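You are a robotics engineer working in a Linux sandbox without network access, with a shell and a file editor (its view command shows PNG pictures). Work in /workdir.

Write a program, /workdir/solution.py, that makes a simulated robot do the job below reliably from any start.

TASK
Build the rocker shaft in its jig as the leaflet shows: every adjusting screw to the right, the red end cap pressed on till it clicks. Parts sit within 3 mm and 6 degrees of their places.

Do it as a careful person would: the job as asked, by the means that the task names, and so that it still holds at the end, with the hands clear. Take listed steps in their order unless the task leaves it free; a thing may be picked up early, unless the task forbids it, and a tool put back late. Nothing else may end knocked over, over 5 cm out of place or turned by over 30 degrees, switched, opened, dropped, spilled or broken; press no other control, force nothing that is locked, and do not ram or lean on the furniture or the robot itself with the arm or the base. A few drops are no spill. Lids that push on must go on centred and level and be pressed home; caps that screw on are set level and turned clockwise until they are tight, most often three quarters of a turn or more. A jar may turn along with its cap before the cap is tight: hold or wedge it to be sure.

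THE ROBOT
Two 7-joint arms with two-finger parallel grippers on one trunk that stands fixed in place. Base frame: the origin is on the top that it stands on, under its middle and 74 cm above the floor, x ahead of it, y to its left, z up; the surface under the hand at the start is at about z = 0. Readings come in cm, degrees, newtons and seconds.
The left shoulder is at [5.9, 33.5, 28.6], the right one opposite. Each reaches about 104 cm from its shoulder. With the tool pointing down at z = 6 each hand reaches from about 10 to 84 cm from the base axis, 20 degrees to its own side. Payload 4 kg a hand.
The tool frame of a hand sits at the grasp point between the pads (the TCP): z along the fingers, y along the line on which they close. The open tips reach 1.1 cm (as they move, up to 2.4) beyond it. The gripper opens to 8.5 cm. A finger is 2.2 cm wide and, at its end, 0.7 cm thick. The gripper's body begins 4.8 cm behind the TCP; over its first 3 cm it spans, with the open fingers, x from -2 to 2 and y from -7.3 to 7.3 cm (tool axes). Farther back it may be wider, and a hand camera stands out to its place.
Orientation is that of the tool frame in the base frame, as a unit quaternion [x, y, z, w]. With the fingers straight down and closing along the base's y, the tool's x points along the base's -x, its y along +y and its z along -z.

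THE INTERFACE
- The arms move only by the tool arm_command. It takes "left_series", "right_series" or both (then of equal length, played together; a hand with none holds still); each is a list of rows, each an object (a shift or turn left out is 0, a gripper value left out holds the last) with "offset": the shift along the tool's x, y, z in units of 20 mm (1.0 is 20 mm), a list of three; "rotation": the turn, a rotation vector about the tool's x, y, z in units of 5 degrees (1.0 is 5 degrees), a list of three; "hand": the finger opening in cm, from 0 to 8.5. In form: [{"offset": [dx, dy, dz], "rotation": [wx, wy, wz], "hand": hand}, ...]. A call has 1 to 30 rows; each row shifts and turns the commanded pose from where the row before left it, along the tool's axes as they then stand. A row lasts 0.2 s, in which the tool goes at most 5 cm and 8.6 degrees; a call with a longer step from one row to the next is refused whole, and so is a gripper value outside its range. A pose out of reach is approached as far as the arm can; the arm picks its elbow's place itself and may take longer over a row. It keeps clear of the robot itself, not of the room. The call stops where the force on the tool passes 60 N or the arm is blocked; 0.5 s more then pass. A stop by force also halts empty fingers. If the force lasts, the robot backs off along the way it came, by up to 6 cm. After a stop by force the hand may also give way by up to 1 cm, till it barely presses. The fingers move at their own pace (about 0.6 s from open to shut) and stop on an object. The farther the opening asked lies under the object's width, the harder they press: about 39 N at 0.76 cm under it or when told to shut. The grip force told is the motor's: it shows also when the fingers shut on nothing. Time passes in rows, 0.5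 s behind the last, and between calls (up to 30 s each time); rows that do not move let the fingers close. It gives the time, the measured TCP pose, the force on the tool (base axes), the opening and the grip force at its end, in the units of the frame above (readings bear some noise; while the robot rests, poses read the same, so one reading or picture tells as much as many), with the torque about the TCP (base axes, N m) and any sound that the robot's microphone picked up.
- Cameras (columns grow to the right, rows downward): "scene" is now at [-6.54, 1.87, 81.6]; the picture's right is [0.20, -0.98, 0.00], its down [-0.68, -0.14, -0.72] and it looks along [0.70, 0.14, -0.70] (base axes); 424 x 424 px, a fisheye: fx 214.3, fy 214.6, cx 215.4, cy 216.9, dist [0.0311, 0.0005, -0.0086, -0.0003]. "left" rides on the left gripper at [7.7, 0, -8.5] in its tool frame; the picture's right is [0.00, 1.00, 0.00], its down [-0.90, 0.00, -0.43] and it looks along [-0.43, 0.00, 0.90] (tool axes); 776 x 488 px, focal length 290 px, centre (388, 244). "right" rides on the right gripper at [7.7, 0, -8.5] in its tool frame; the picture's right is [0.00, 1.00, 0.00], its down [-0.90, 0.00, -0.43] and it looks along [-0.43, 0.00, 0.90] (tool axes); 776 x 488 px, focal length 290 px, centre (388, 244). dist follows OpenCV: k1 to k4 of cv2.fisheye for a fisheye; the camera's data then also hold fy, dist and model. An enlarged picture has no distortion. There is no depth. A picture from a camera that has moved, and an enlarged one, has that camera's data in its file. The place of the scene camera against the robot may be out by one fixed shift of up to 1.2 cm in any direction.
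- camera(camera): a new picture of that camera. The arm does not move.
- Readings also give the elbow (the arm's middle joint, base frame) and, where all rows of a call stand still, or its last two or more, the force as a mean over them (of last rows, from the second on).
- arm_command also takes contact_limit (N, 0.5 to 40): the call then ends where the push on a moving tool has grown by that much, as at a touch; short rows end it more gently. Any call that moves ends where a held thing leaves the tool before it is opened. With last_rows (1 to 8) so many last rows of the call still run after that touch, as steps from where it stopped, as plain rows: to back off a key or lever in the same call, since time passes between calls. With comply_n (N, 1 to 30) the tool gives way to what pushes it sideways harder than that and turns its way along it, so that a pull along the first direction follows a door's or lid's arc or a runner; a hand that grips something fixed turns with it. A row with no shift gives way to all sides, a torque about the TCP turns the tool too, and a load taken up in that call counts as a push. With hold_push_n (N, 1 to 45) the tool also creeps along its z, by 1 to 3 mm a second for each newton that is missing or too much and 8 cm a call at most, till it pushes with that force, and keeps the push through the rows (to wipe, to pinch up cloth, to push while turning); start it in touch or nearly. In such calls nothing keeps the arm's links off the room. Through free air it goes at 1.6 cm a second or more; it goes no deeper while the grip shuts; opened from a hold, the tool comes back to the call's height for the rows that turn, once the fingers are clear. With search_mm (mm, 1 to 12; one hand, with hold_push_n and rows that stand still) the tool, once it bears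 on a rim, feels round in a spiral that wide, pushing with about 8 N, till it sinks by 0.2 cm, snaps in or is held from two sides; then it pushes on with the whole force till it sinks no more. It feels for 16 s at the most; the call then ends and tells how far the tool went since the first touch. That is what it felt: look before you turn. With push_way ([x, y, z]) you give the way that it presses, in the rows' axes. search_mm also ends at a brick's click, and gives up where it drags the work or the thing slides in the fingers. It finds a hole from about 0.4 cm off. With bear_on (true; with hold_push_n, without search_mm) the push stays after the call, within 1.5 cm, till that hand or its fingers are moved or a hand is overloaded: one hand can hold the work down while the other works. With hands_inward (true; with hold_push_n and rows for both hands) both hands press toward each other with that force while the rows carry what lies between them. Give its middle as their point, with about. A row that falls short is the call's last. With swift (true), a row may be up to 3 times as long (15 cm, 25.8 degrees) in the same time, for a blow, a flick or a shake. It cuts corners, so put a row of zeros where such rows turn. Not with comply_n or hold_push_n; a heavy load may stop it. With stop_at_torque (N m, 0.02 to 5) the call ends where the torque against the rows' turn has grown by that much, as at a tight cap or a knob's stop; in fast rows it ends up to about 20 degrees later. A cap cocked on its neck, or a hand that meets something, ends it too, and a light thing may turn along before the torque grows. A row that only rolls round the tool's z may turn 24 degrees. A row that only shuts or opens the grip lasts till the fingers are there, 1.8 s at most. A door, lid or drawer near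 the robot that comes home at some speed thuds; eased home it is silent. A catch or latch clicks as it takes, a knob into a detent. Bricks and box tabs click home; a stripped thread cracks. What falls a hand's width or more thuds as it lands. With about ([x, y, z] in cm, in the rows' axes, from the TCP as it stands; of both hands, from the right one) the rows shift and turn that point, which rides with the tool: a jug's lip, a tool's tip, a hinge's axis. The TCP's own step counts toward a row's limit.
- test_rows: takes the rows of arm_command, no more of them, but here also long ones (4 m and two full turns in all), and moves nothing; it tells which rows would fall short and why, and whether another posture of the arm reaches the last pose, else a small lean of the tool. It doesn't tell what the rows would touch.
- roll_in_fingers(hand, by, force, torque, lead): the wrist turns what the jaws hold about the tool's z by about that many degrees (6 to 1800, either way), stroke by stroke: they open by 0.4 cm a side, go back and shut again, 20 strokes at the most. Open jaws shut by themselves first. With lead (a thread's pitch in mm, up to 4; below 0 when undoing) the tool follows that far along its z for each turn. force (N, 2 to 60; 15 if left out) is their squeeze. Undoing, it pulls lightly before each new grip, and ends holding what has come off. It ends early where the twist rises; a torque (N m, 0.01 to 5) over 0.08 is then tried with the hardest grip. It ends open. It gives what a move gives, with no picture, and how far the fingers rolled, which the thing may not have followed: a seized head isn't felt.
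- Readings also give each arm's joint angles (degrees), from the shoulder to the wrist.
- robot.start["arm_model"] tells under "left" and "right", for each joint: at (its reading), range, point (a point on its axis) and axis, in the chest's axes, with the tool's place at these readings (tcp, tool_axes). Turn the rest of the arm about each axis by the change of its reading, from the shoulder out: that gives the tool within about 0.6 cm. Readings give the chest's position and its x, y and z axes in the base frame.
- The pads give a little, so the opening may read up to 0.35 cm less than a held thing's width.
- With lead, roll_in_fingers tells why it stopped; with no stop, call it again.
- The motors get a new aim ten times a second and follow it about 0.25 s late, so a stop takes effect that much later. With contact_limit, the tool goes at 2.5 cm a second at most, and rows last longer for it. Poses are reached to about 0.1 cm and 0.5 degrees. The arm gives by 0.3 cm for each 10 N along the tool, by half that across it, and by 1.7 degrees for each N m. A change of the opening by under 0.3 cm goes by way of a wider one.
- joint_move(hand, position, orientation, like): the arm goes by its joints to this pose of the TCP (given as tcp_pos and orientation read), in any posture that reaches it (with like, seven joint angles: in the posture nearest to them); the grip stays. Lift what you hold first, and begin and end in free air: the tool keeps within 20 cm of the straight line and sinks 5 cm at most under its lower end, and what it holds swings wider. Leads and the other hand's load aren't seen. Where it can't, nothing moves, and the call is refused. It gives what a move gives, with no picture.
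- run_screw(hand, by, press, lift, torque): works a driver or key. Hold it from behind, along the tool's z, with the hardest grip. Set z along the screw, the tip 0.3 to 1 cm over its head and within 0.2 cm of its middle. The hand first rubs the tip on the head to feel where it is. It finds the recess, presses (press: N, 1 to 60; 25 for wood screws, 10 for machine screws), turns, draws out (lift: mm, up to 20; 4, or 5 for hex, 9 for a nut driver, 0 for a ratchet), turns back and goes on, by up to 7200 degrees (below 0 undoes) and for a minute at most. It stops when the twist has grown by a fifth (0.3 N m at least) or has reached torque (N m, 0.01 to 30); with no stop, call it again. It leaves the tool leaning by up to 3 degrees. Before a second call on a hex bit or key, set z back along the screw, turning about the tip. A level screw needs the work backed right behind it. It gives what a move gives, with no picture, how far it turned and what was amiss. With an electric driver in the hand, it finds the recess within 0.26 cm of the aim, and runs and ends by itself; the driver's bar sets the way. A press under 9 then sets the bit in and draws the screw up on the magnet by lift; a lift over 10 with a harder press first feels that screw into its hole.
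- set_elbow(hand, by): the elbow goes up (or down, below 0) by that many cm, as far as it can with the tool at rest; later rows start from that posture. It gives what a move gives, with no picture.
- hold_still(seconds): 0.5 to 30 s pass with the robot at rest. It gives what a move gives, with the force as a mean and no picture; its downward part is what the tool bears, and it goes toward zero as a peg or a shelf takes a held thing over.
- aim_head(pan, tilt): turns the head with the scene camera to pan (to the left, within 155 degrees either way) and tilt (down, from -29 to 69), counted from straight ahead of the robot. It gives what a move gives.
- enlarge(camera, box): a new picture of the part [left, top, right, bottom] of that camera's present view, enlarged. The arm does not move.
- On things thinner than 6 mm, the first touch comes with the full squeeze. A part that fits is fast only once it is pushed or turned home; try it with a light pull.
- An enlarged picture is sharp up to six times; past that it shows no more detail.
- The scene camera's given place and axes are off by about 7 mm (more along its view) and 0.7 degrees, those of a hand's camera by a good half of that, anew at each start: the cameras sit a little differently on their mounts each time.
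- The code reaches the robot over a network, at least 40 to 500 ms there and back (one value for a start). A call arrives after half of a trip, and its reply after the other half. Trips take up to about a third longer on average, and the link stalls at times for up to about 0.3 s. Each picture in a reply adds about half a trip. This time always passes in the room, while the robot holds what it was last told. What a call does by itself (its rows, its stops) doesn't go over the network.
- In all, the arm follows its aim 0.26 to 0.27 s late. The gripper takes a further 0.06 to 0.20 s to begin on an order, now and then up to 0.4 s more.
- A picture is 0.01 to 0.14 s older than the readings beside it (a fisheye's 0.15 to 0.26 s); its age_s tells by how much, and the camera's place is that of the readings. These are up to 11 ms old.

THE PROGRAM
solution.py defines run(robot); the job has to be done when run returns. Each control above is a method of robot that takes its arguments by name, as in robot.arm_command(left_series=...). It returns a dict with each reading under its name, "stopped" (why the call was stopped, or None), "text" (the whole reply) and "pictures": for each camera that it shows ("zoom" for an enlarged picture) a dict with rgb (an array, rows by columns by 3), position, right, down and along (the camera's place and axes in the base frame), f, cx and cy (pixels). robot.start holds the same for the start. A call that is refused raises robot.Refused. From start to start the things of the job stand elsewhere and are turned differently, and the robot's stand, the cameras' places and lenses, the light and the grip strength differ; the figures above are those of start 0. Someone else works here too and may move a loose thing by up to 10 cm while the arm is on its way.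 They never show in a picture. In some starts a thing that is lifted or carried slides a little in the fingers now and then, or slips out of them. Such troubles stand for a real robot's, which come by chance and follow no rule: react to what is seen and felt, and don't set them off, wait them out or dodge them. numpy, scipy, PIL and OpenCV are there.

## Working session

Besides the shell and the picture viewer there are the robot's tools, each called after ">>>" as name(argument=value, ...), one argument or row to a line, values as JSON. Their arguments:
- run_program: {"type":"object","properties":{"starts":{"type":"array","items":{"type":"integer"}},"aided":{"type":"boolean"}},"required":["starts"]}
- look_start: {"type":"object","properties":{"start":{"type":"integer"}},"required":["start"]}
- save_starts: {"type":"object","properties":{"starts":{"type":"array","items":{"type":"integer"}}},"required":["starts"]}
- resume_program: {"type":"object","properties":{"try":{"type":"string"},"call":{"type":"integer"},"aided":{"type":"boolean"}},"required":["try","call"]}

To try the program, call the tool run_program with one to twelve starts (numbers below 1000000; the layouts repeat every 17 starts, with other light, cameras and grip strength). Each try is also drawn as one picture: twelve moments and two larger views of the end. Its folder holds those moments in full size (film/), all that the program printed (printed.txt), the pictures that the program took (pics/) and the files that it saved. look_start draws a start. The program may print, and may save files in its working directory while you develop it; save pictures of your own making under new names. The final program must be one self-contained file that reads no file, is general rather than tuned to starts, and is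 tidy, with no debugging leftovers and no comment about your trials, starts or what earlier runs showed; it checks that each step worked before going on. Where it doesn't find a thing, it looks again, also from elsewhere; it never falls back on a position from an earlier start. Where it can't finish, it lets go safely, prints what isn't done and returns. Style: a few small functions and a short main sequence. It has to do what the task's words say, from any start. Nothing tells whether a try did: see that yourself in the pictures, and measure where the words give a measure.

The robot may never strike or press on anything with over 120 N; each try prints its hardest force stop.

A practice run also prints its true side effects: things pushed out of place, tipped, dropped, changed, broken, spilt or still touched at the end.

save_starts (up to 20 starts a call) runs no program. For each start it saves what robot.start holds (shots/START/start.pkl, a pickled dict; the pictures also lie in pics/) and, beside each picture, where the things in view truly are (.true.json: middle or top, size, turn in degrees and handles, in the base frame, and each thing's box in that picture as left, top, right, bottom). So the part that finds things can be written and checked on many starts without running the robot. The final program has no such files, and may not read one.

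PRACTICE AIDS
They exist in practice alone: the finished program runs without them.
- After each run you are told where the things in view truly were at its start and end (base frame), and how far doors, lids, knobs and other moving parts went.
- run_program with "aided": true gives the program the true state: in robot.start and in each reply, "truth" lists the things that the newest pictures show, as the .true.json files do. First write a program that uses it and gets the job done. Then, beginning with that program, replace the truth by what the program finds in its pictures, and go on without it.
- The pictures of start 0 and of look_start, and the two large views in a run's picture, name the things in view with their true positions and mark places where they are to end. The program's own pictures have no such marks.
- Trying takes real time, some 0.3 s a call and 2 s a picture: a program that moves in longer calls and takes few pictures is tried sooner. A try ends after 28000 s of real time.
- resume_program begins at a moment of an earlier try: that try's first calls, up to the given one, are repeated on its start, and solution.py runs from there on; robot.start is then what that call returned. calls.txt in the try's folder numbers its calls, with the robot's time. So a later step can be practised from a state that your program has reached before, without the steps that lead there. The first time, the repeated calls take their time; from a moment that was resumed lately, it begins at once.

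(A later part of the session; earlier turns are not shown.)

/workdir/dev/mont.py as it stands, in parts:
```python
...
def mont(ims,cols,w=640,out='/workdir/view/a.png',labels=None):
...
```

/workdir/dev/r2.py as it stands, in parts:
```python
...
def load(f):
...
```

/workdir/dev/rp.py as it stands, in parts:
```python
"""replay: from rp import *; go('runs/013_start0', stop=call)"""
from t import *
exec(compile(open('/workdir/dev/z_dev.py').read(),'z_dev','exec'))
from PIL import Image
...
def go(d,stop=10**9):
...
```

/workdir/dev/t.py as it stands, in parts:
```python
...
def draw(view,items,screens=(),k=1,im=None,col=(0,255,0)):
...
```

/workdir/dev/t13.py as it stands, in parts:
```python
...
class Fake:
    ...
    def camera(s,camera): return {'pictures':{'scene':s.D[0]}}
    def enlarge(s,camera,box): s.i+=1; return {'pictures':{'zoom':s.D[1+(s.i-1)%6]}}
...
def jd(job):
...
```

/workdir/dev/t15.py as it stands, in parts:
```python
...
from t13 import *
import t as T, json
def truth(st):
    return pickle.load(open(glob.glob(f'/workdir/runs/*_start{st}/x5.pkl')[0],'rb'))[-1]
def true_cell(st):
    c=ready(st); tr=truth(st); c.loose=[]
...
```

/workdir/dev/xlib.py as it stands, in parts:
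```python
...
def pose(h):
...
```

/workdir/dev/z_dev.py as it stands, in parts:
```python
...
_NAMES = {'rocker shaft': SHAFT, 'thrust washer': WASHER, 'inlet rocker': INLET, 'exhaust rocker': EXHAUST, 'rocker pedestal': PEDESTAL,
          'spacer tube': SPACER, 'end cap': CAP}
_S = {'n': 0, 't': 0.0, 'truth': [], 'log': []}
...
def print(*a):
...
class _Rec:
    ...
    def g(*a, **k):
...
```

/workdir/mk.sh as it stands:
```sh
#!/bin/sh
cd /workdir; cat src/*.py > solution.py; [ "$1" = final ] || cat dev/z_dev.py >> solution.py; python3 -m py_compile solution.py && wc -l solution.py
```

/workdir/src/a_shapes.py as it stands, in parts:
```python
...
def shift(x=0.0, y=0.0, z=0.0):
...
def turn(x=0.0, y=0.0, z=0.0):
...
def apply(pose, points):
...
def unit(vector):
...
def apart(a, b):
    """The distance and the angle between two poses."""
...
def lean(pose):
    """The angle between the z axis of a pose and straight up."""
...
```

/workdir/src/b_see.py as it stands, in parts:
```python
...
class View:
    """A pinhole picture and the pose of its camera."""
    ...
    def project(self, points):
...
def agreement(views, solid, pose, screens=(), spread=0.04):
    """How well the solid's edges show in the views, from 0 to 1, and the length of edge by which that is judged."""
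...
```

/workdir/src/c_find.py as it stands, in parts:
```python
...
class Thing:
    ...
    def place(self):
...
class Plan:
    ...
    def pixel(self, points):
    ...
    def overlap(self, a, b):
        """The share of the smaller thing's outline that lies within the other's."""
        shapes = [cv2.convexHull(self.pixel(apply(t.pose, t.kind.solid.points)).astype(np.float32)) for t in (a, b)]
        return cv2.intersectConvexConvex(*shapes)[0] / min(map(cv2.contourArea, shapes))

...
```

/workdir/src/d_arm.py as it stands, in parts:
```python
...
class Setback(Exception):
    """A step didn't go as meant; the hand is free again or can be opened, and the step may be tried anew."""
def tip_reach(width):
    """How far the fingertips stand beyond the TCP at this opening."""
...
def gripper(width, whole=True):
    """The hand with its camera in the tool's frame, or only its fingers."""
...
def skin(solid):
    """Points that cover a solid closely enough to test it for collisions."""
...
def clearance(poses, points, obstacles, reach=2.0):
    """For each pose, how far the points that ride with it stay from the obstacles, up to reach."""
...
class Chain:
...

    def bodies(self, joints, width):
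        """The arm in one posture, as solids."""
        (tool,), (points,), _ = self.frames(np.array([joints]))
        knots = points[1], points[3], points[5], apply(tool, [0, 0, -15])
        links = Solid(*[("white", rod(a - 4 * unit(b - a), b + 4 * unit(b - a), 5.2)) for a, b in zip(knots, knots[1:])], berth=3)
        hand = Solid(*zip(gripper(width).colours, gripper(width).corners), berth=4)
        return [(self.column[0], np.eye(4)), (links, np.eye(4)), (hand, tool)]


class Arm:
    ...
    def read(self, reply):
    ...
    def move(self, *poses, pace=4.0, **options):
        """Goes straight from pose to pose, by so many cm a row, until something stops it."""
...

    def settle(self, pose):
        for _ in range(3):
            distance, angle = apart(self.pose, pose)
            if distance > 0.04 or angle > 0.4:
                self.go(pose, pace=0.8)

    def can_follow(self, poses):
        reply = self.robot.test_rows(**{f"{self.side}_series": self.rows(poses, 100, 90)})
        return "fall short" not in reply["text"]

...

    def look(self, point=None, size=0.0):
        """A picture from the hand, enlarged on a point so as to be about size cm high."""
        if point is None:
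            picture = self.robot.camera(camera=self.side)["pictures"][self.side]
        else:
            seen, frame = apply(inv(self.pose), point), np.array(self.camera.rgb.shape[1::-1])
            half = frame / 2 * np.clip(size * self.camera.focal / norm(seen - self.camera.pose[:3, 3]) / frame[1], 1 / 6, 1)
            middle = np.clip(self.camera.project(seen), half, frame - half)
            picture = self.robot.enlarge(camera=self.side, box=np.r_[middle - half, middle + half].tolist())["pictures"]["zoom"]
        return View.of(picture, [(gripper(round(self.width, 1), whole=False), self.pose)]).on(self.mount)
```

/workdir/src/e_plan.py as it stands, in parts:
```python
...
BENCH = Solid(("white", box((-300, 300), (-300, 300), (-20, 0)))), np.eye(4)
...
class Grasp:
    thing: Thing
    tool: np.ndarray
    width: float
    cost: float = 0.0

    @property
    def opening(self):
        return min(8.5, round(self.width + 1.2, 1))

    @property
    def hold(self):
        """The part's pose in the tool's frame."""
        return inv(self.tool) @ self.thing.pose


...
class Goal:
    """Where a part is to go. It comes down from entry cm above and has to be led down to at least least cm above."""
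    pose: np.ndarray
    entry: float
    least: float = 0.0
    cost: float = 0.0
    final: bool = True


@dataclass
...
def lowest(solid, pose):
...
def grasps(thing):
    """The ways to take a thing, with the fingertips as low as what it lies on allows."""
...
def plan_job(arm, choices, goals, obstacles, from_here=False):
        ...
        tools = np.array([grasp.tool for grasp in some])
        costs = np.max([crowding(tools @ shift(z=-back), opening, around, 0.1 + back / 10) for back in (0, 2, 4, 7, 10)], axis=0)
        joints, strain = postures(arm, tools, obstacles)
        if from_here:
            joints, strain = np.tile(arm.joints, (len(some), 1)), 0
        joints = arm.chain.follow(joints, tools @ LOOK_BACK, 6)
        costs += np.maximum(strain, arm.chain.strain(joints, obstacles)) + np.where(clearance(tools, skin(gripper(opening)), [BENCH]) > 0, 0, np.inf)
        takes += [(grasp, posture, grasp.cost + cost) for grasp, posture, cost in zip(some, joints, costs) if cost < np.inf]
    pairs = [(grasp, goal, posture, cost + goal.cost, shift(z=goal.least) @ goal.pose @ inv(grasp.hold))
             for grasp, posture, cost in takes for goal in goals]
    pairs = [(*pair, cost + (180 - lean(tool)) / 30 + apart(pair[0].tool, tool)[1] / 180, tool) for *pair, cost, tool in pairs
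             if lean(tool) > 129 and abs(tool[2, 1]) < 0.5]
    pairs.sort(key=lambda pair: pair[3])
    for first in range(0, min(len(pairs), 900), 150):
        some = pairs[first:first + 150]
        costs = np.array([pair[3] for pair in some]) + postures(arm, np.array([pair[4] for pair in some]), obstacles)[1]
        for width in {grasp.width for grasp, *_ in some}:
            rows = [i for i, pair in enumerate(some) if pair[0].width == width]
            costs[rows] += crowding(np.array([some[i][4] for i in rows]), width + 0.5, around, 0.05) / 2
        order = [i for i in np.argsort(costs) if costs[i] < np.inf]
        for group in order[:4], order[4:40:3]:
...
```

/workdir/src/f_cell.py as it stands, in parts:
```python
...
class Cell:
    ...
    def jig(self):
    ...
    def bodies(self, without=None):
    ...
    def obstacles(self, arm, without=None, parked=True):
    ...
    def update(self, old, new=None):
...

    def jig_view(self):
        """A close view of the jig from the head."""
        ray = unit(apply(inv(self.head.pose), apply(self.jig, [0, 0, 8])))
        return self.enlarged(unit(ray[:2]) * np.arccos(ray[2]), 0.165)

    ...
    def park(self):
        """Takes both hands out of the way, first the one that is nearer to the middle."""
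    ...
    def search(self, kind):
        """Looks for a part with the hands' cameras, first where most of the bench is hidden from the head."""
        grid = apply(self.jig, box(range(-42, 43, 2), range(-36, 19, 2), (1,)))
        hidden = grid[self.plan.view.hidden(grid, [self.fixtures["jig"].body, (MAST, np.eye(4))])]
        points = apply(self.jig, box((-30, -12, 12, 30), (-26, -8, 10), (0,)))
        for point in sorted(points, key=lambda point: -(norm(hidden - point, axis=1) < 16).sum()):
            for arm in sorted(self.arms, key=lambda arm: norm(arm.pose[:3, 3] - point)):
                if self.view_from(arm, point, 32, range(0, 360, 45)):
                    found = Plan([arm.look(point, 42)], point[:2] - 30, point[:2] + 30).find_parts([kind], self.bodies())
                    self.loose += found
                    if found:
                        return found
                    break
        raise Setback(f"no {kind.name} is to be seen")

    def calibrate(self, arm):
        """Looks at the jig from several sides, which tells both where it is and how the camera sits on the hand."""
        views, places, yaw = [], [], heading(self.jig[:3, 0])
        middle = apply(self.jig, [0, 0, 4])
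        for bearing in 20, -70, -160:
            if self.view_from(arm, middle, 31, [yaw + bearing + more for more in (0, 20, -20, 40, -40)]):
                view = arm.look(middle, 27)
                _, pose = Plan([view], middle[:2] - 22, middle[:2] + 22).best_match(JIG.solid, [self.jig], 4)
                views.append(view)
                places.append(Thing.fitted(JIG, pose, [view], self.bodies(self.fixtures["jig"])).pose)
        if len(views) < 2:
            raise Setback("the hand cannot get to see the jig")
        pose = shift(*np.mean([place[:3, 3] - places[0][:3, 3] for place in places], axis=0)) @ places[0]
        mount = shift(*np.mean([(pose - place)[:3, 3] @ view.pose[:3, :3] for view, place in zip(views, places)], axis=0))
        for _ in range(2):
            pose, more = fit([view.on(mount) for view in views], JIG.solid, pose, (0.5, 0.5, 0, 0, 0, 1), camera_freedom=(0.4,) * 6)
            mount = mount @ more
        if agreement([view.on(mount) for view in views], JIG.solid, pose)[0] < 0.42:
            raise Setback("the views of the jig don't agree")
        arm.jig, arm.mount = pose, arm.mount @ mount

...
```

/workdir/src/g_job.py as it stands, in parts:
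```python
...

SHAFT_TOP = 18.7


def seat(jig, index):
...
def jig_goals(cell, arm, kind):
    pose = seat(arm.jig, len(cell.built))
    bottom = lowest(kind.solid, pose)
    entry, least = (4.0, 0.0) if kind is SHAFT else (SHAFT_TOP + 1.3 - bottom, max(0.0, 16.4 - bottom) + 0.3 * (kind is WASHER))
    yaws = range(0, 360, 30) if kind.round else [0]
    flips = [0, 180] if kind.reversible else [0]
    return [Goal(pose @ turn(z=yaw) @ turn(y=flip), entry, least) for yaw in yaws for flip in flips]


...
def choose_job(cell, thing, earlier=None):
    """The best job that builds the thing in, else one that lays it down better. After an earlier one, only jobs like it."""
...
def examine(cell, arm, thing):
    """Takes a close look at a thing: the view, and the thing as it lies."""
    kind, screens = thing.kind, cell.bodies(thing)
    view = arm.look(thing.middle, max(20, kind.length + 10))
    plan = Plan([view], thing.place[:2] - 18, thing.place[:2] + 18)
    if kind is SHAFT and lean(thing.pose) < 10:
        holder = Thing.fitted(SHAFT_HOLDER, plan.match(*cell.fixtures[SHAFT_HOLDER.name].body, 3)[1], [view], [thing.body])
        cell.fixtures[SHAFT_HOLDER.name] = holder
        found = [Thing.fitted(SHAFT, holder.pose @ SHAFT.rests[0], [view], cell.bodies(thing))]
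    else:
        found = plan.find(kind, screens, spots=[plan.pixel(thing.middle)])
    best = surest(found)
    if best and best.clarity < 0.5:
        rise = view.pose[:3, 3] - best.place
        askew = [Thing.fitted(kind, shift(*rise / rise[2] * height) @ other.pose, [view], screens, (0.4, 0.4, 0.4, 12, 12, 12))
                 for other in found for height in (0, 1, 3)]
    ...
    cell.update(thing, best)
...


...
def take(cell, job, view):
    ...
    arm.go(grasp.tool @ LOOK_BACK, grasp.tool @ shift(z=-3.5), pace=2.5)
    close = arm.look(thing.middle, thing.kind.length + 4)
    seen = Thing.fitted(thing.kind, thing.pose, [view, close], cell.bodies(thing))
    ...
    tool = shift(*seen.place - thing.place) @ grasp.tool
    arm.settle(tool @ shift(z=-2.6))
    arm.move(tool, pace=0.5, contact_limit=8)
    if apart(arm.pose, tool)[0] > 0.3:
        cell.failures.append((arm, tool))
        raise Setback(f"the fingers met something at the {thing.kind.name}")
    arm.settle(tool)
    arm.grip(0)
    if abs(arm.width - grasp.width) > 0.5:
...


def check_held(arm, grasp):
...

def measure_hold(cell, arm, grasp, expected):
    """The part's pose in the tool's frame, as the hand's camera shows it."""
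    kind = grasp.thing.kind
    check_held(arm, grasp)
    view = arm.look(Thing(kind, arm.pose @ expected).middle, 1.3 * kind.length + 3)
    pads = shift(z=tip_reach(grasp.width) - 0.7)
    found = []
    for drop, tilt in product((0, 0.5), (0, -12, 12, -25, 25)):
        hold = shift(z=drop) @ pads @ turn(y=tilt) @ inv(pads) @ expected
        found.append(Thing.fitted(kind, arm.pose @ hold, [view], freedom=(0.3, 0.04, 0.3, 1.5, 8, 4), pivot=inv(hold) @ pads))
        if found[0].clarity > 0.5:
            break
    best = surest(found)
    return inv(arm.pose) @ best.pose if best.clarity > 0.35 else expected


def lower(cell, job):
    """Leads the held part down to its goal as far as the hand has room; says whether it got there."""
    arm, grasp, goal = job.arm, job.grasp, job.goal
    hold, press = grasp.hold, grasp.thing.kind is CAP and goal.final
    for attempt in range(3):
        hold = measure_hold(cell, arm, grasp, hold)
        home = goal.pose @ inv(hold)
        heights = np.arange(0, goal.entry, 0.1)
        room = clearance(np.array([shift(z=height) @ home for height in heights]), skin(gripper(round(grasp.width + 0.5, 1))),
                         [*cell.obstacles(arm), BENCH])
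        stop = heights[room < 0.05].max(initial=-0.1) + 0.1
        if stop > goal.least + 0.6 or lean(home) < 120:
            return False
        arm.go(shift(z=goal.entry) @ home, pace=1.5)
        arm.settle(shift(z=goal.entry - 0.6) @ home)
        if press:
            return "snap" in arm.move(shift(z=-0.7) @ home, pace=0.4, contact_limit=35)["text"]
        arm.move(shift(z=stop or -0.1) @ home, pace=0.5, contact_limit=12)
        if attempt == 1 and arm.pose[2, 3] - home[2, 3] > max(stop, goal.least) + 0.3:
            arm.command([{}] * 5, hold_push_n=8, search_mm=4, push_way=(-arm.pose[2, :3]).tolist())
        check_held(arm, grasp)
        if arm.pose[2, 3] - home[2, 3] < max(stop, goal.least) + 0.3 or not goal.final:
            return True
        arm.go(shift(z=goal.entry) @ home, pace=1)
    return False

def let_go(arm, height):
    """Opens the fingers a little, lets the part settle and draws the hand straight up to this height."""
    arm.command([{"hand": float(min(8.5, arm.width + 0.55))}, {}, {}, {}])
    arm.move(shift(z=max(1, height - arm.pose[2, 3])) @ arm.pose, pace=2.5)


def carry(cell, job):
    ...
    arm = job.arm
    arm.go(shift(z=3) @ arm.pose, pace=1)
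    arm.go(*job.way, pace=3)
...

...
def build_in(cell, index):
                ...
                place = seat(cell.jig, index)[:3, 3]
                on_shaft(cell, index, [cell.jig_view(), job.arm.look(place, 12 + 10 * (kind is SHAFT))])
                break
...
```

```bash
cd /workdir && python3 - <<'EOF'
import pickle,numpy as np
np.set_printoptions(precision=2,suppress=True,linewidth=200,floatmode='fixed')
L=pickle.load(open('runs/016_start0/x7.pkl','rb'))
E=np.zeros(3);W=np.zeros(3)
for i,(d,n,w,t,got,rot,q) in enumerate(L):
    E+=got-d; W+=rot
    if i<33 or i>48: print(i,'xyz'[np.abs(d).argmax()],f'{np.sum(d):5.2f}',n,t,'cum',E,W)
EOF
```

```text
0 z  3.00 3 0 cum [0.02 0.18 0.03] [-0.11 -0.11 -0.00]
1 x  0.50 1 0 cum [ 0.00  0.14 -0.08] [0.00 0.00 0.00]
2 x  0.10 1 0 cum [ 0.01  0.12 -0.01] [0.00 0.00 0.00]
3 x  0.05 1 0 cum [-0.05  0.11 -0.02] [0.00 0.00 0.00]
4 x  0.02 1 0 cum [-0.03  0.12  0.02] [0.00 0.00 0.00]
5 x  0.02 1 0 cum [-0.06  0.11  0.04] [0.00 0.00 0.00]
6 x -0.02 1 0 cum [-0.04  0.11  0.04] [0.00 0.00 0.00]
7 x -0.02 1 0 cum [0.01 0.23 0.09] [0.00 0.00 0.00]
8 x -0.05 1 0 cum [0.06 0.22 0.08] [0.00 0.00 0.00]
9 x -0.10 1 0 cum [0.05 0.22 0.13] [0.00 0.00 0.00]
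10 x  0.10 1 0 cum [0.03 0.24 0.12] [0.00 0.00 0.00]
11 x -0.10 1 0 cum [0.02 0.22 0.07] [0.00 0.00 0.00]
12 x  0.20 1 0 cum [0.02 0.22 0.00] [0.00 0.00 0.00]
13 x -0.20 1 0 cum [0.03 0.33 0.08] [-0.11 -0.11 -0.00]
14 x -0.50 1 0 cum [0.04 0.34 0.01] [-0.11 -0.11 -0.00]
15 x  0.05 1 0 cum [-0.00  0.35  0.03] [0.00 0.00 0.00]
16 x  0.05 1 0 cum [0.05 0.45 0.09] [0.00 0.00 0.00]
17 y  0.50 1 0 cum [-0.05  0.38  0.04] [-0.00  0.00 -0.11]
18 y  0.10 1 0 cum [-0.03  0.39 -0.01] [0.00 0.00 0.00]
19 y  0.05 1 0 cum [-0.03  0.33  0.00] [0.00 0.00 0.00]
20 y  0.02 1 0 cum [-0.03  0.31 -0.01] [0.00 0.00 0.00]
21 y  0.02 1 0 cum [ 0.06  0.30 -0.05] [0.00 0.00 0.00]
22 y -0.02 1 0 cum [ 0.06  0.32 -0.04] [0.00 0.00 0.00]
23 y -0.02 1 0 cum [0.08 0.20 0.01] [-0.00  0.00 -0.11]
24 y -0.05 1 0 cum [0.08 0.26 0.00] [0.00 0.00 0.00]
25 y -0.10 1 0 cum [-0.02  0.25  0.04] [-0.00  0.00 -0.11]
26 y  0.10 1 0 cum [0.07 0.24 0.08] [0.00 0.00 0.00]
27 y -0.10 1 0 cum [0.09 0.24 0.02] [0.00 0.00 0.00]
28 y  0.20 1 0 cum [0.09 0.18 0.06] [0.00 0.00 0.00]
29 y -0.20 1 0 cum [0.06 0.18 0.10] [-0.00  0.00 -0.11]
30 y -0.50 1 0 cum [0.07 0.15 0.06] [0.00 0.00 0.00]
31 y  0.05 1 0 cum [0.09 0.22 0.02] [0.00 0.00 0.00]
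32 y  0.05 1 0 cum [0.08 0.28 0.07] [0.00 0.00 0.00]
49 y  0.30 10 0 cum [0.02 0.33 0.04] [0.00 0.00 0.00]
50 y -0.30 10 0 cum [0.04 0.29 0.10] [0.00 0.00 0.00]
51 y  0.30 10 0 cum [-0.03  0.25  0.09] [0.00 0.00 0.00]
52 y -0.30 10 0 cum [0.02 0.24 0.11] [0.00 0.00 0.00]
53 y  0.30 1 8 cum [0.06 0.23 0.09] [0.00 0.00 0.00]
54 y -0.30 1 8 cum [-0.02  0.19  0.05] [0.00 0.00 0.00]
55 y  0.30 1 8 cum [-0.04  0.20 -0.01] [0.00 0.00 0.00]
56 y -0.30 1 8 cum [-0.03  0.32 -0.02] [0.00 0.00 0.00]
57 z  2.00 2 0 cum [-0.04  0.24 -0.04] [0.00 0.00 0.00]
58 z -0.50 2 0 cum [-0.07  0.25  0.09] [-0.11 -0.11 -0.00]
59 z -0.50 2 0 cum [-0.09  0.25  0.08] [0.00 0.00 0.00]
60 z -0.50 2 0 cum [-0.08  0.24  0.05] [0.00 0.00 0.00]
61 z -0.50 2 0 cum [0.03 0.27 0.17] [-0.11 -0.00  0.00]
62 z  2.00 2 0 cum [0.02 0.20 0.14] [0.00 0.00 0.00]
63 z -0.50 2 0 cum [0.05 0.24 0.06] [0.00 0.00 0.00]
64 z -0.50 2 0 cum [0.04 0.30 0.05] [0.00 0.00 0.00]
65 z -0.50 2 0 cum [0.05 0.26 0.03] [0.00 0.00 0.00]
66 z -0.50 2 0 cum [0.03 0.30 0.07] [0.00 0.00 0.00]
67 z  2.00 2 0 cum [-0.09  0.18  0.06] [0.00 0.00 0.00]
68 z -0.50 2 0 cum [-0.08  0.18  0.00] [0.00 0.00 0.00]
69 z -0.50 2 0 cum [-0.09  0.30  0.02] [0.00 0.00 0.00]
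70 z -0.50 2 0 cum [0.02 0.27 0.13] [0.00 0.00 0.00]
71 z -0.50 2 0 cum [0.02 0.27 0.01] [0.00 0.00 0.00]
```

```bash
cd /workdir/dev; cat > aim.py <<'EOF'
import pickle,numpy as np,sys,glob
np.set_printoptions(precision=2,suppress=True,linewidth=200,floatmode='fixed')
from scipy.spatial.transform import Rotation as R
L=pickle.load(open(glob.glob(f'/workdir/runs/{sys.argv[1]}*/log.pkl')[0],'rb')); A={}
for i in range(1,int(sys.argv[3])):
    n,kw,r=L[i]
    if isinstance(r,str) or n not in('joint_move','arm_command'): continue
    h=kw.get('hand') or ('left' if 'left_series' in kw else 'right')
    p=np.array(r[h+'_tcp_pos']); q=R.from_quat(r[h+'_orientation'])
    if n=='joint_move': P,Q=np.array(kw['position']),R.from_quat(kw['orientation'])
    else:
        P,Q=A.get(h,(p,q))
        for row in kw[h+'_series']:
            P=P+Q.apply(np.array(row.get('offset',[0,0,0]))*2); Q=Q*R.from_rotvec(np.array(row.get('rotation',[0,0,0]))*5,degrees=True)
    if i>=int(sys.argv[2]): print(i,n[0],h[0],p-P,(q*Q.inv()).as_rotvec(degrees=True),r['stopped'] or '')
    A[h]=(p,q) if r['stopped'] else (P,Q)
EOF
python3 aim.py 015_start0 63 101
```

```text
63 j r [-0.00  0.01  0.00] [ 0.11  0.20 -0.00] 
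64 j l [-0.02 -0.02  0.01] [0.17 0.31 0.21] 
65 j l [ 0.02 -0.01 -0.02] [ 0.22  0.14 -0.04] 
66 j l [ 0.02  0.00 -0.02] [0.33 0.15 0.07] 
69 a l [-0.05  0.32 -0.07] [-0.02  0.23  0.03] 
71 a l [0.09 0.15 0.00] [ 0.00 -0.00 -0.01] 
72 a l [0.07 0.10 0.07] [-0.09 -0.24 -0.05] 
73 a l [0.04 0.07 0.02] [-0.12  0.10 -0.09] 
74 a l [ 0.06 -0.12 -0.09] [-0.11 -0.01 -0.13] 
75 a l [ 0.09 -0.07 -0.05] [-0.21 -0.25 -0.17] 
76 a l [-0.01 -0.15 -0.02] [-0.24  0.09 -0.21] 
77 a l [-0.00 -0.02 -0.01] [-0.22 -0.14 -0.25] 
78 a l [-0.00 -0.04  0.01] [-0.22 -0.14 -0.25] 
79 a l [-0.18 -0.05  0.07] [-0.23 -0.02 -0.25] 
80 a l [-0.02 -0.29 -0.07] [ 0.00  0.09 -0.18] 
82 a l [ 0.04 -0.17  0.01] [ 0.03 -0.38 -0.17] 
83 a l [-0.03 -0.25 -0.04] [ 0.16 -0.16 -0.27] 
84 a l [ 0.03 -0.14 -0.02] [0.06 0.05 0.20] 
85 a l [-0.04 -0.16 -0.06] [ 0.07  0.27 -0.02] 
86 a l [ 0.00 -0.06  2.48] [ 0.09  0.26 -0.13] stopped in row 5 (left hand): the force on the tool changed by as much as was asked; the commanded pose now lies on the row's line, as far along as the tool got
87 a l [ 0.03 -0.03 -0.12] [-0.10 -0.02 -0.10] 
89 a l [ 0.06  0.01 -0.04] [-0.41 -0.07 -0.04] 
90 a l [-0.04  0.04  0.01] [-0.14 -0.23  0.01] 
91 a l [-0.02  0.09  0.01] [ 0.13 -0.39  0.06] 
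92 a l [-0.02  0.02  0.04] [-0.08  0.02  0.12] 
93 a l [ 0.03 -0.05  2.22] [-0.27 -0.15  0.19] stopped in row 6 (left hand): the force on the tool changed by as much as was asked; the commanded pose now lies on the row's line, as far along as the tool got
94 a l [ 0.17  0.05 -0.07] [-0.59  0.21 -0.44] 
95 a l [-0.08  0.26 -0.42] [-0.08  0.18  0.52] 
97 a l [-0.09  0.26 -0.55] [0.06 0.22 0.81] 
98 a l [-0.06  0.26 -0.54] [0.22 0.37 0.77] 
99 a l [-0.04  0.21  2.00] [0.38 0.30 0.72] stopped in row 5 (left hand): the force on the tool changed by as much as was asked; the commanded pose now lies on the row's line, as far along as the tool got
100 a l [0.06 0.10 0.02] [-0.30 -0.08 -0.08] 
```

```bash
cd /workdir/dev && cat > r3.py <<'EOF'
from rp import *
import rp,t as T
G=sys.modules['rp'].__dict__
H=[]
_m=T.measure_hold
def spy(cell,arm,grasp,expected):
    look=arm.look; got=[]
    arm.look=lambda *a: got.append(look(*a)) or got[-1]
    r=_m(cell,arm,grasp,expected); del arm.look
    H.append((got[0],grasp,arm.pose.copy(),expected,r,[x for x in _S['truth'] if _NAMES.get(x['name']) is grasp.thing.kind])); return r
T.measure_hold=spy
if __name__=='__main__':
    go(sys.argv[1],int(sys.argv[2]))
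    mont([draw(v,[(g.thing.kind.solid,p@r)],k=2) for v,g,p,e,r,_ in H],2,800)
EOF
python3 r3.py 015_start0 100 >/dev/null
```

```text
Traceback (most recent call last):
  File "/workdir/dev/r3.py", line 14, in <module>
    mont([draw(v,[(g.thing.kind.solid,p@r)],k=2) for v,g,p,e,r,_ in H],2,800)
    ~~~~^^^^^^^^^^^^^^^^^^^^^^^^^^^^^^^^^^^^^^^^^^^^^^^^^^^^^^^^^^^^^^^^^^^^^
  File "/workdir/dev/mont.py", line 3, in mont
    h=int(w*ims[0].shape[0]/ims[0].shape[1])
            ~~~^^^
IndexError: list index out of range
```

View /workdir/view/a.png

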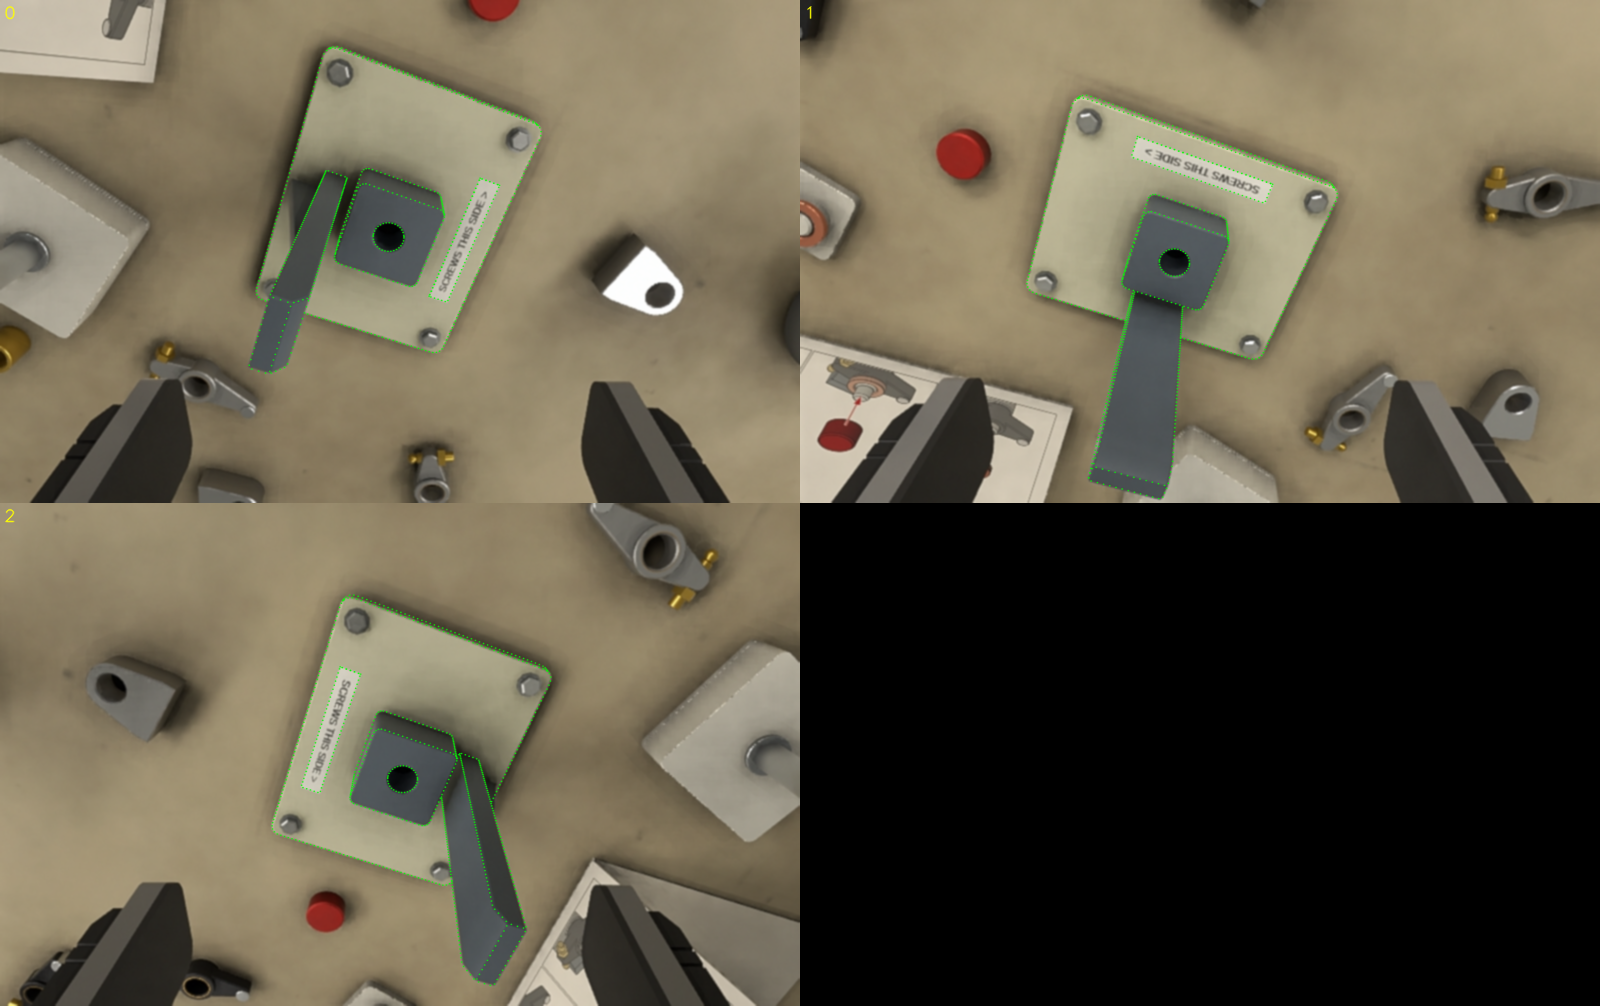

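```bash
cd /workdir/dev && python3 - <<'EOF'
s=open('rp.py').read()
s=s.replace("from t import *\nexec(compile(open('/workdir/dev/z_dev.py').read(),'z_dev','exec'))","import t as T\nexec(compile(open('/workdir/dev/z_dev.py').read(),'z_dev','exec'),T.__dict__)\nfrom t import *\nS=_S=T._S; NAMES=T._NAMES")
open('rp.py','w').write(s)
s=open('r3.py').read().replace("_S['truth'] if _NAMES","S['truth'] if NAMES")
open('r3.py','w').write(s)
EOF
rm -f ../view/a.png; python3 r3.py 015_start0 100 | tail -3 | cut -c1-150; ls ../view/a.png
```

```text
[99 202s] arm_command STOP stopped in row 5 (left hand): the force on the tool changed by as much as was asked; the commanded pose now li 
[100 203s] lower False tcp [31.    4.15 20.32] (1.3)
[101 203s] END
../view/a.png
```

View /workdir/view/a.png

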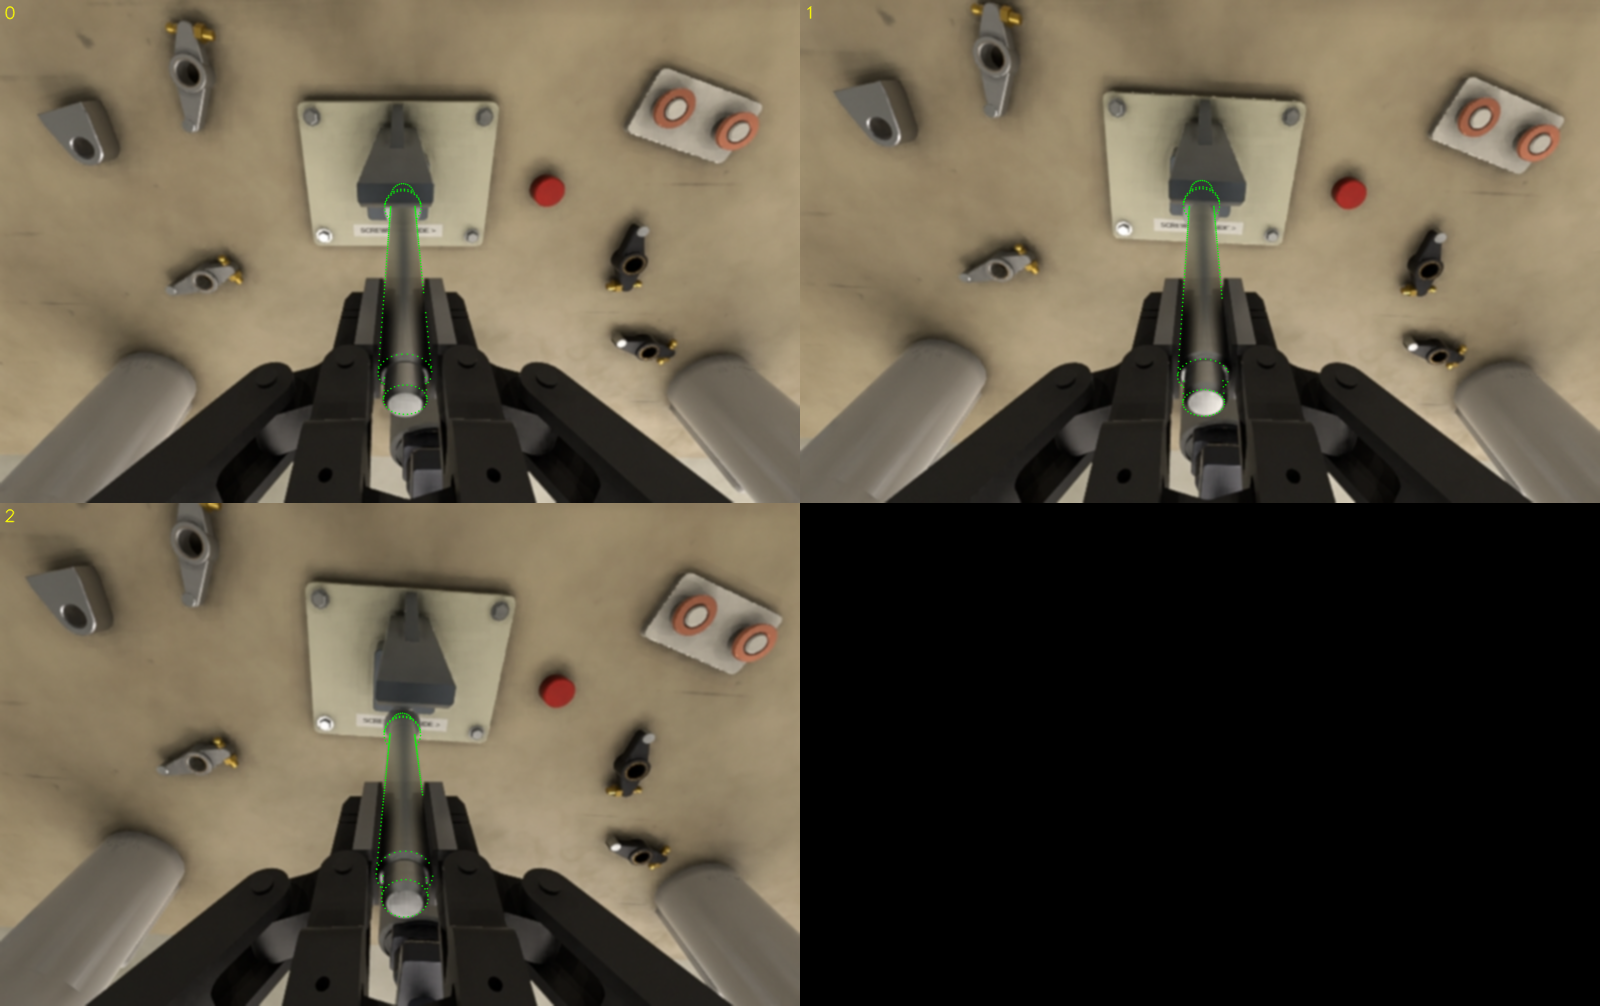

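```bash
cd /workdir && python3 - <<'EOF'
p='src/d_arm.py'; s=open(p).read()
a=s.index('    def settle(self, pose):'); b=s.index('    def can_follow')
s=s[:a]+'''    def shifted(self, x=0.0, y=0.0, z=0.0):
        return shift(x, y, z) @ self.pose

    def settle(self, pose, point=(0, 0, 0), within=0.05):
        """Goes to the pose. The arm turns in coarse steps, so shifts alone then bring this point of the tool's frame into place."""
        self.go(pose, pace=1.5)
        for _ in range(5):
            miss = apply(pose, point) - apply(self.pose, point)
            if norm(miss * [1, 1, 0.5]) < within:
                break
            self.go(self.shifted(*0.75 * miss))

'''+s[b:]
a=s.index('    def look(self')
s=s[:a]+'''    def look(self, points, margin):
        """A picture from the hand, enlarged on these points and so many cm around them."""
        seen, frame = apply(inv(self.pose), np.reshape(points, (-1, 3))), np.array(self.camera.rgb.shape[1::-1])
        pixels, rim = self.camera.project(seen), margin * self.camera.focal / norm(seen - self.camera.pose[:3, 3], axis=1)[:, None]
        low, high = (pixels - rim).min(0), (pixels + rim).max(0)
        half = frame / 2 * np.clip(((high - low) / frame).max(), 1 / 6, 1)
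        middle = np.clip((low + high) / 2, half, frame - half)
        picture = self.robot.enlarge(camera=self.side, box=np.r_[middle - half, middle + half].tolist())["pictures"]["zoom"]
        return View.of(picture, [(gripper(round(self.width, 1), whole=False), self.pose)]).on(self.mount)
'''
s=s.replace('''    def bodies(self, joints, width):
        """The arm in one posture, as solids."""''','''    def bodies(self, joints, width):
        """The arm in one posture, as solids."""''')
open(p,'w').write(s)

p='src/c_find.py'; s=open(p).read()
s=s.replace('''    @property
    def body(self):''','''    @property
    def points(self):
        return apply(self.pose, self.kind.solid.points)

    @property
    def body(self):''')
s=s.replace("self.pixel(apply(t.pose, t.kind.solid.points))","self.pixel(t.points)")
open(p,'w').write(s)

p='src/e_plan.py'; s=open(p).read()
s=s.replace('''    final: bool = True
''','''    final: bool = True
    shun: tuple = (0, 0, 0)  # the line along which the hand's camera had better not look
''')
s=s.replace('''    pairs = [(grasp, goal, posture, cost + goal.cost, shift(z=goal.least) @ goal.pose @ inv(grasp.hold))
             for grasp, posture, cost in takes for goal in goals]
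    pairs = [(*pair, cost + (180 - lean(tool)) / 30 + apart(pair[0].tool, tool)[1] / 180, tool) for *pair, cost, tool in pairs
             if lean(tool) > 129 and abs(tool[2, 1]) < 0.5]
''','''    pairs = []
    for (grasp, posture, cost), goal in product(takes, goals):
        tool = shift(z=goal.least) @ goal.pose @ inv(grasp.hold)
        if lean(tool) > 129 and abs(tool[2, 1]) < 0.5:
            cost += goal.cost + abs(tool[:3, 0] @ goal.shun) + (180 - lean(tool)) / 30 + apart(grasp.tool, tool)[1] / 180
            pairs.append((grasp, goal, posture, cost, tool))
''')
open(p,'w').write(s)

p='src/f_cell.py'; s=open(p).read()
s=s.replace('''    def jig_view(self):
        """A close view of the jig from the head."""
        ray = unit(apply(inv(self.head.pose), apply(self.jig, [0, 0, 8])))''','''    def jig_view(self, height=8.0):
        """A close view from the head of the jig, or of what is so high above it."""
        ray = unit(apply(inv(self.head_error @ self.head.pose), apply(self.jig, [0, 0, height])))''')
s=s.replace("arm.look(middle, 27)","arm.look(middle, 13.5)").replace("arm.look(point, 42)","arm.look(point, 21)")
open(p,'w').write(s)

p='src/g_job.py'; s=open(p).read()
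s=s.replace("entry, least) for yaw in yaws for flip in flips]","entry, least, shun=arm.jig[:3, 1] * (kind is SHAFT)) for yaw in yaws for flip in flips]")
s=s.replace("arm.look(thing.middle, max(20, kind.length + 10))","arm.look(thing.points, 7)")
s=s.replace("arm.look(thing.middle, thing.kind.length + 4)","arm.look(thing.points, 2)")
s=s.replace("job.arm.look(place, 12 + 10 * (kind is SHAFT))","job.arm.look([place, apply(cell.jig, [0, 0, SHAFT_TOP])], 5)")
s=s.replace('''    arm.settle(tool @ shift(z=-2.6))
    arm.move(tool, pace=0.5, contact_limit=8)
    if apart(arm.pose, tool)[0] > 0.3:
        cell.failures.append((arm, tool))
        raise Setback(f"the fingers met something at the {thing.kind.name}")
    arm.settle(tool)
''','''    arm.settle(tool @ shift(z=-2.6), within=0.1)
    arm.move(arm.shifted(*(tool - arm.pose)[:3, 3]), pace=0.4, contact_limit=6)
    if apart(arm.pose, tool)[0] > 0.35:
        cell.failures.append((arm, tool))
        raise Setback(f"the fingers met something at the {thing.kind.name}")
''')
a=s.index('def measure_hold'); b=s.index('def let_go')
s=s[:a]+'''def measure_hold(cell, arm, grasp, expected):
    """The part's pose in the tool's frame, as the cameras show it. It may have slid down or tipped between the pads."""
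    check_held(arm, grasp)
    thing = Thing(grasp.thing.kind, arm.pose @ expected)
    kind, screens = thing.kind, cell.bodies()
    views = [arm.look(thing.points, 1.5), cell.jig_view(thing.place[2])] if kind is SHAFT else [arm.look(thing.points, 1.5)]
    pads = arm.pose @ shift(z=tip_reach(grasp.width) - 0.7)

    def fitted(pose):
        return Thing.fitted(kind, pose, views, screens, (0.3, 0.05, 0.3, 1.5, 8, 0 if kind.round else 4), inv(pose) @ pads)

    best = fitted(thing.pose)
    if best.clarity < 0.5:
        tilts = np.linspace(-30, 30, 2 * int(kind.length + 2) + 1)
        poses = [shift(z=-drop) @ pads @ turn(y=tilt) @ inv(pads) @ thing.pose
                 for drop in np.arange(-0.4, min(kind.height / 2 + 0.5, 3.5), 0.4) for tilt in tilts]
        poses.sort(key=lambda pose: -agreement(views, kind.solid, pose, screens, 0.12)[0])
        best = max([best, *map(fitted, poses[:4])], key=lambda found: found.clarity)
    return inv(arm.pose) @ best.pose if best.clarity > 0.35 else expected


def lower(cell, job):
    """Leads the held part down to its goal as far as the hand has room, feeling around if it meets a rim; says if it got there."""
    arm, grasp, goal = job.arm, job.grasp, job.goal
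    kind, hold = grasp.thing.kind, grasp.hold
    for aside in FEELING:
        hold = measure_hold(cell, arm, grasp, hold)
        home = shift(*aside) @ goal.pose @ inv(hold)
        heights = np.arange(0, goal.entry, 0.1)
        room = clearance(np.array([shift(z=height) @ home for height in heights]), skin(gripper(round(grasp.width + 0.5, 1))),
                         [*cell.obstacles(arm), BENCH])
        stop = heights[room < 0.1].max(initial=-0.2) + 0.1
        if stop > goal.least + 0.6 or lean(home) < 120:
            return False
        foot = apply(hold @ inv(goal.pose), [*goal.pose[:2, 3], lowest(kind.solid, goal.pose)])
        arm.settle(shift(z=goal.entry - 0.9) @ home, foot)
        touched = arm.move(arm.shifted(z=-1), pace=0.12, contact_limit=5 if kind is SHAFT else 9)["stopped"]
        if kind is CAP and goal.final:
            if arm.pose[2, 3] - home[2, 3] < 0.65 and press(arm, 1.2):
                return True
        elif not touched:
            arm.move(arm.shifted(z=home[2, 3] + stop - arm.pose[2, 3]), pace=0.4, contact_limit=12)
        check_held(arm, grasp)
        if kind is not CAP and arm.pose[2, 3] - home[2, 3] < max(stop, goal.least) + 0.3 or not goal.final:
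            return True
        arm.go(arm.shifted(z=home[2, 3] + goal.entry - arm.pose[2, 3]), pace=0.7)
    return False


def press(arm, depth):
    """Presses straight down; says whether a click was heard."""
    return "snap" in arm.move(arm.shifted(z=-depth), pace=0.15, contact_limit=30)["text"]


'''+s[b:]
s=s.replace('''SHAFT_TOP = 18.7
''','''SHAFT_TOP = 18.7
FEELING = [(0, 0)] * 2 + [radius * turn(z=angle)[:2, 0] for radius in (0.15, 0.3) for angle in (0, 180, 60, 240, 120, 300)]
''')
s=s.replace("(4.0, 0.0) if kind is SHAFT","(3.7, 0.0) if kind is SHAFT")
s=s.replace("    arm.move(shift(z=max(1, height - arm.pose[2, 3])) @ arm.pose, pace=2.5)","    arm.move(arm.shifted(z=max(1, height - arm.pose[2, 3])), pace=2.5)")
s=s.replace("    arm.go(shift(z=3) @ arm.pose, pace=1)","    arm.go(arm.shifted(z=3), pace=1)")
open(p,'w').write(s)
EOF
cd dev; cat > t16.py <<'EOF'
from t15 import *
import t as T
c=true_cell(17); c.park()
sh=[t for t in c.loose if t.kind is SHAFT][0]; c.update(sh)
inl=[t for t in c.loose if t.kind is INLET and t.place[0]>30][0]; c.update(inl)
for x,y,yaw in [(41.5,19.5,35),(41.5,19.5,-145),(40,20,0),(40,20,180),(18,12,90),(18,12,-90),(42,-3,100),(42,-3,-80),(20,-8,30),(20,-8,210)]:
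    t=Thing(SHAFT,shift(x,y)@turn(z=yaw-90)@SHAFT.rests[1]); c.loose.append(t); t0=time.time()
    j=choose_job(c,t); print(x,y,yaw,len(grasps(t)),jd(j) if j else None,round(time.time()-t0,1)); c.update(t)
EOF
python3 t16.py
```

```text
41.5 19.5 35 14 l cost 6.1 lean 45>47 w1.6 z 14 roll 94 q [ -5  63   1  59 -21 100 156] 0.4
41.5 19.5 -145 14 None 0.2
40 20 0 14 None 0.2
40 20 180 14 None 0.2
18 12 90 14 None 0.2
18 12 -90 14 l cost 6.6 lean 45>47 w1.6 z 14 roll 159 q [78 54  0 79  9 91  9] 0.3
42 -3 100 14 None 0.2
42 -3 -80 14 None 0.2
20 -8 30 14 None 0.2
20 -8 210 14 None 0.2
```

```bash
cd /workdir && ./mk.sh
```

```text
1459 solution.py
```

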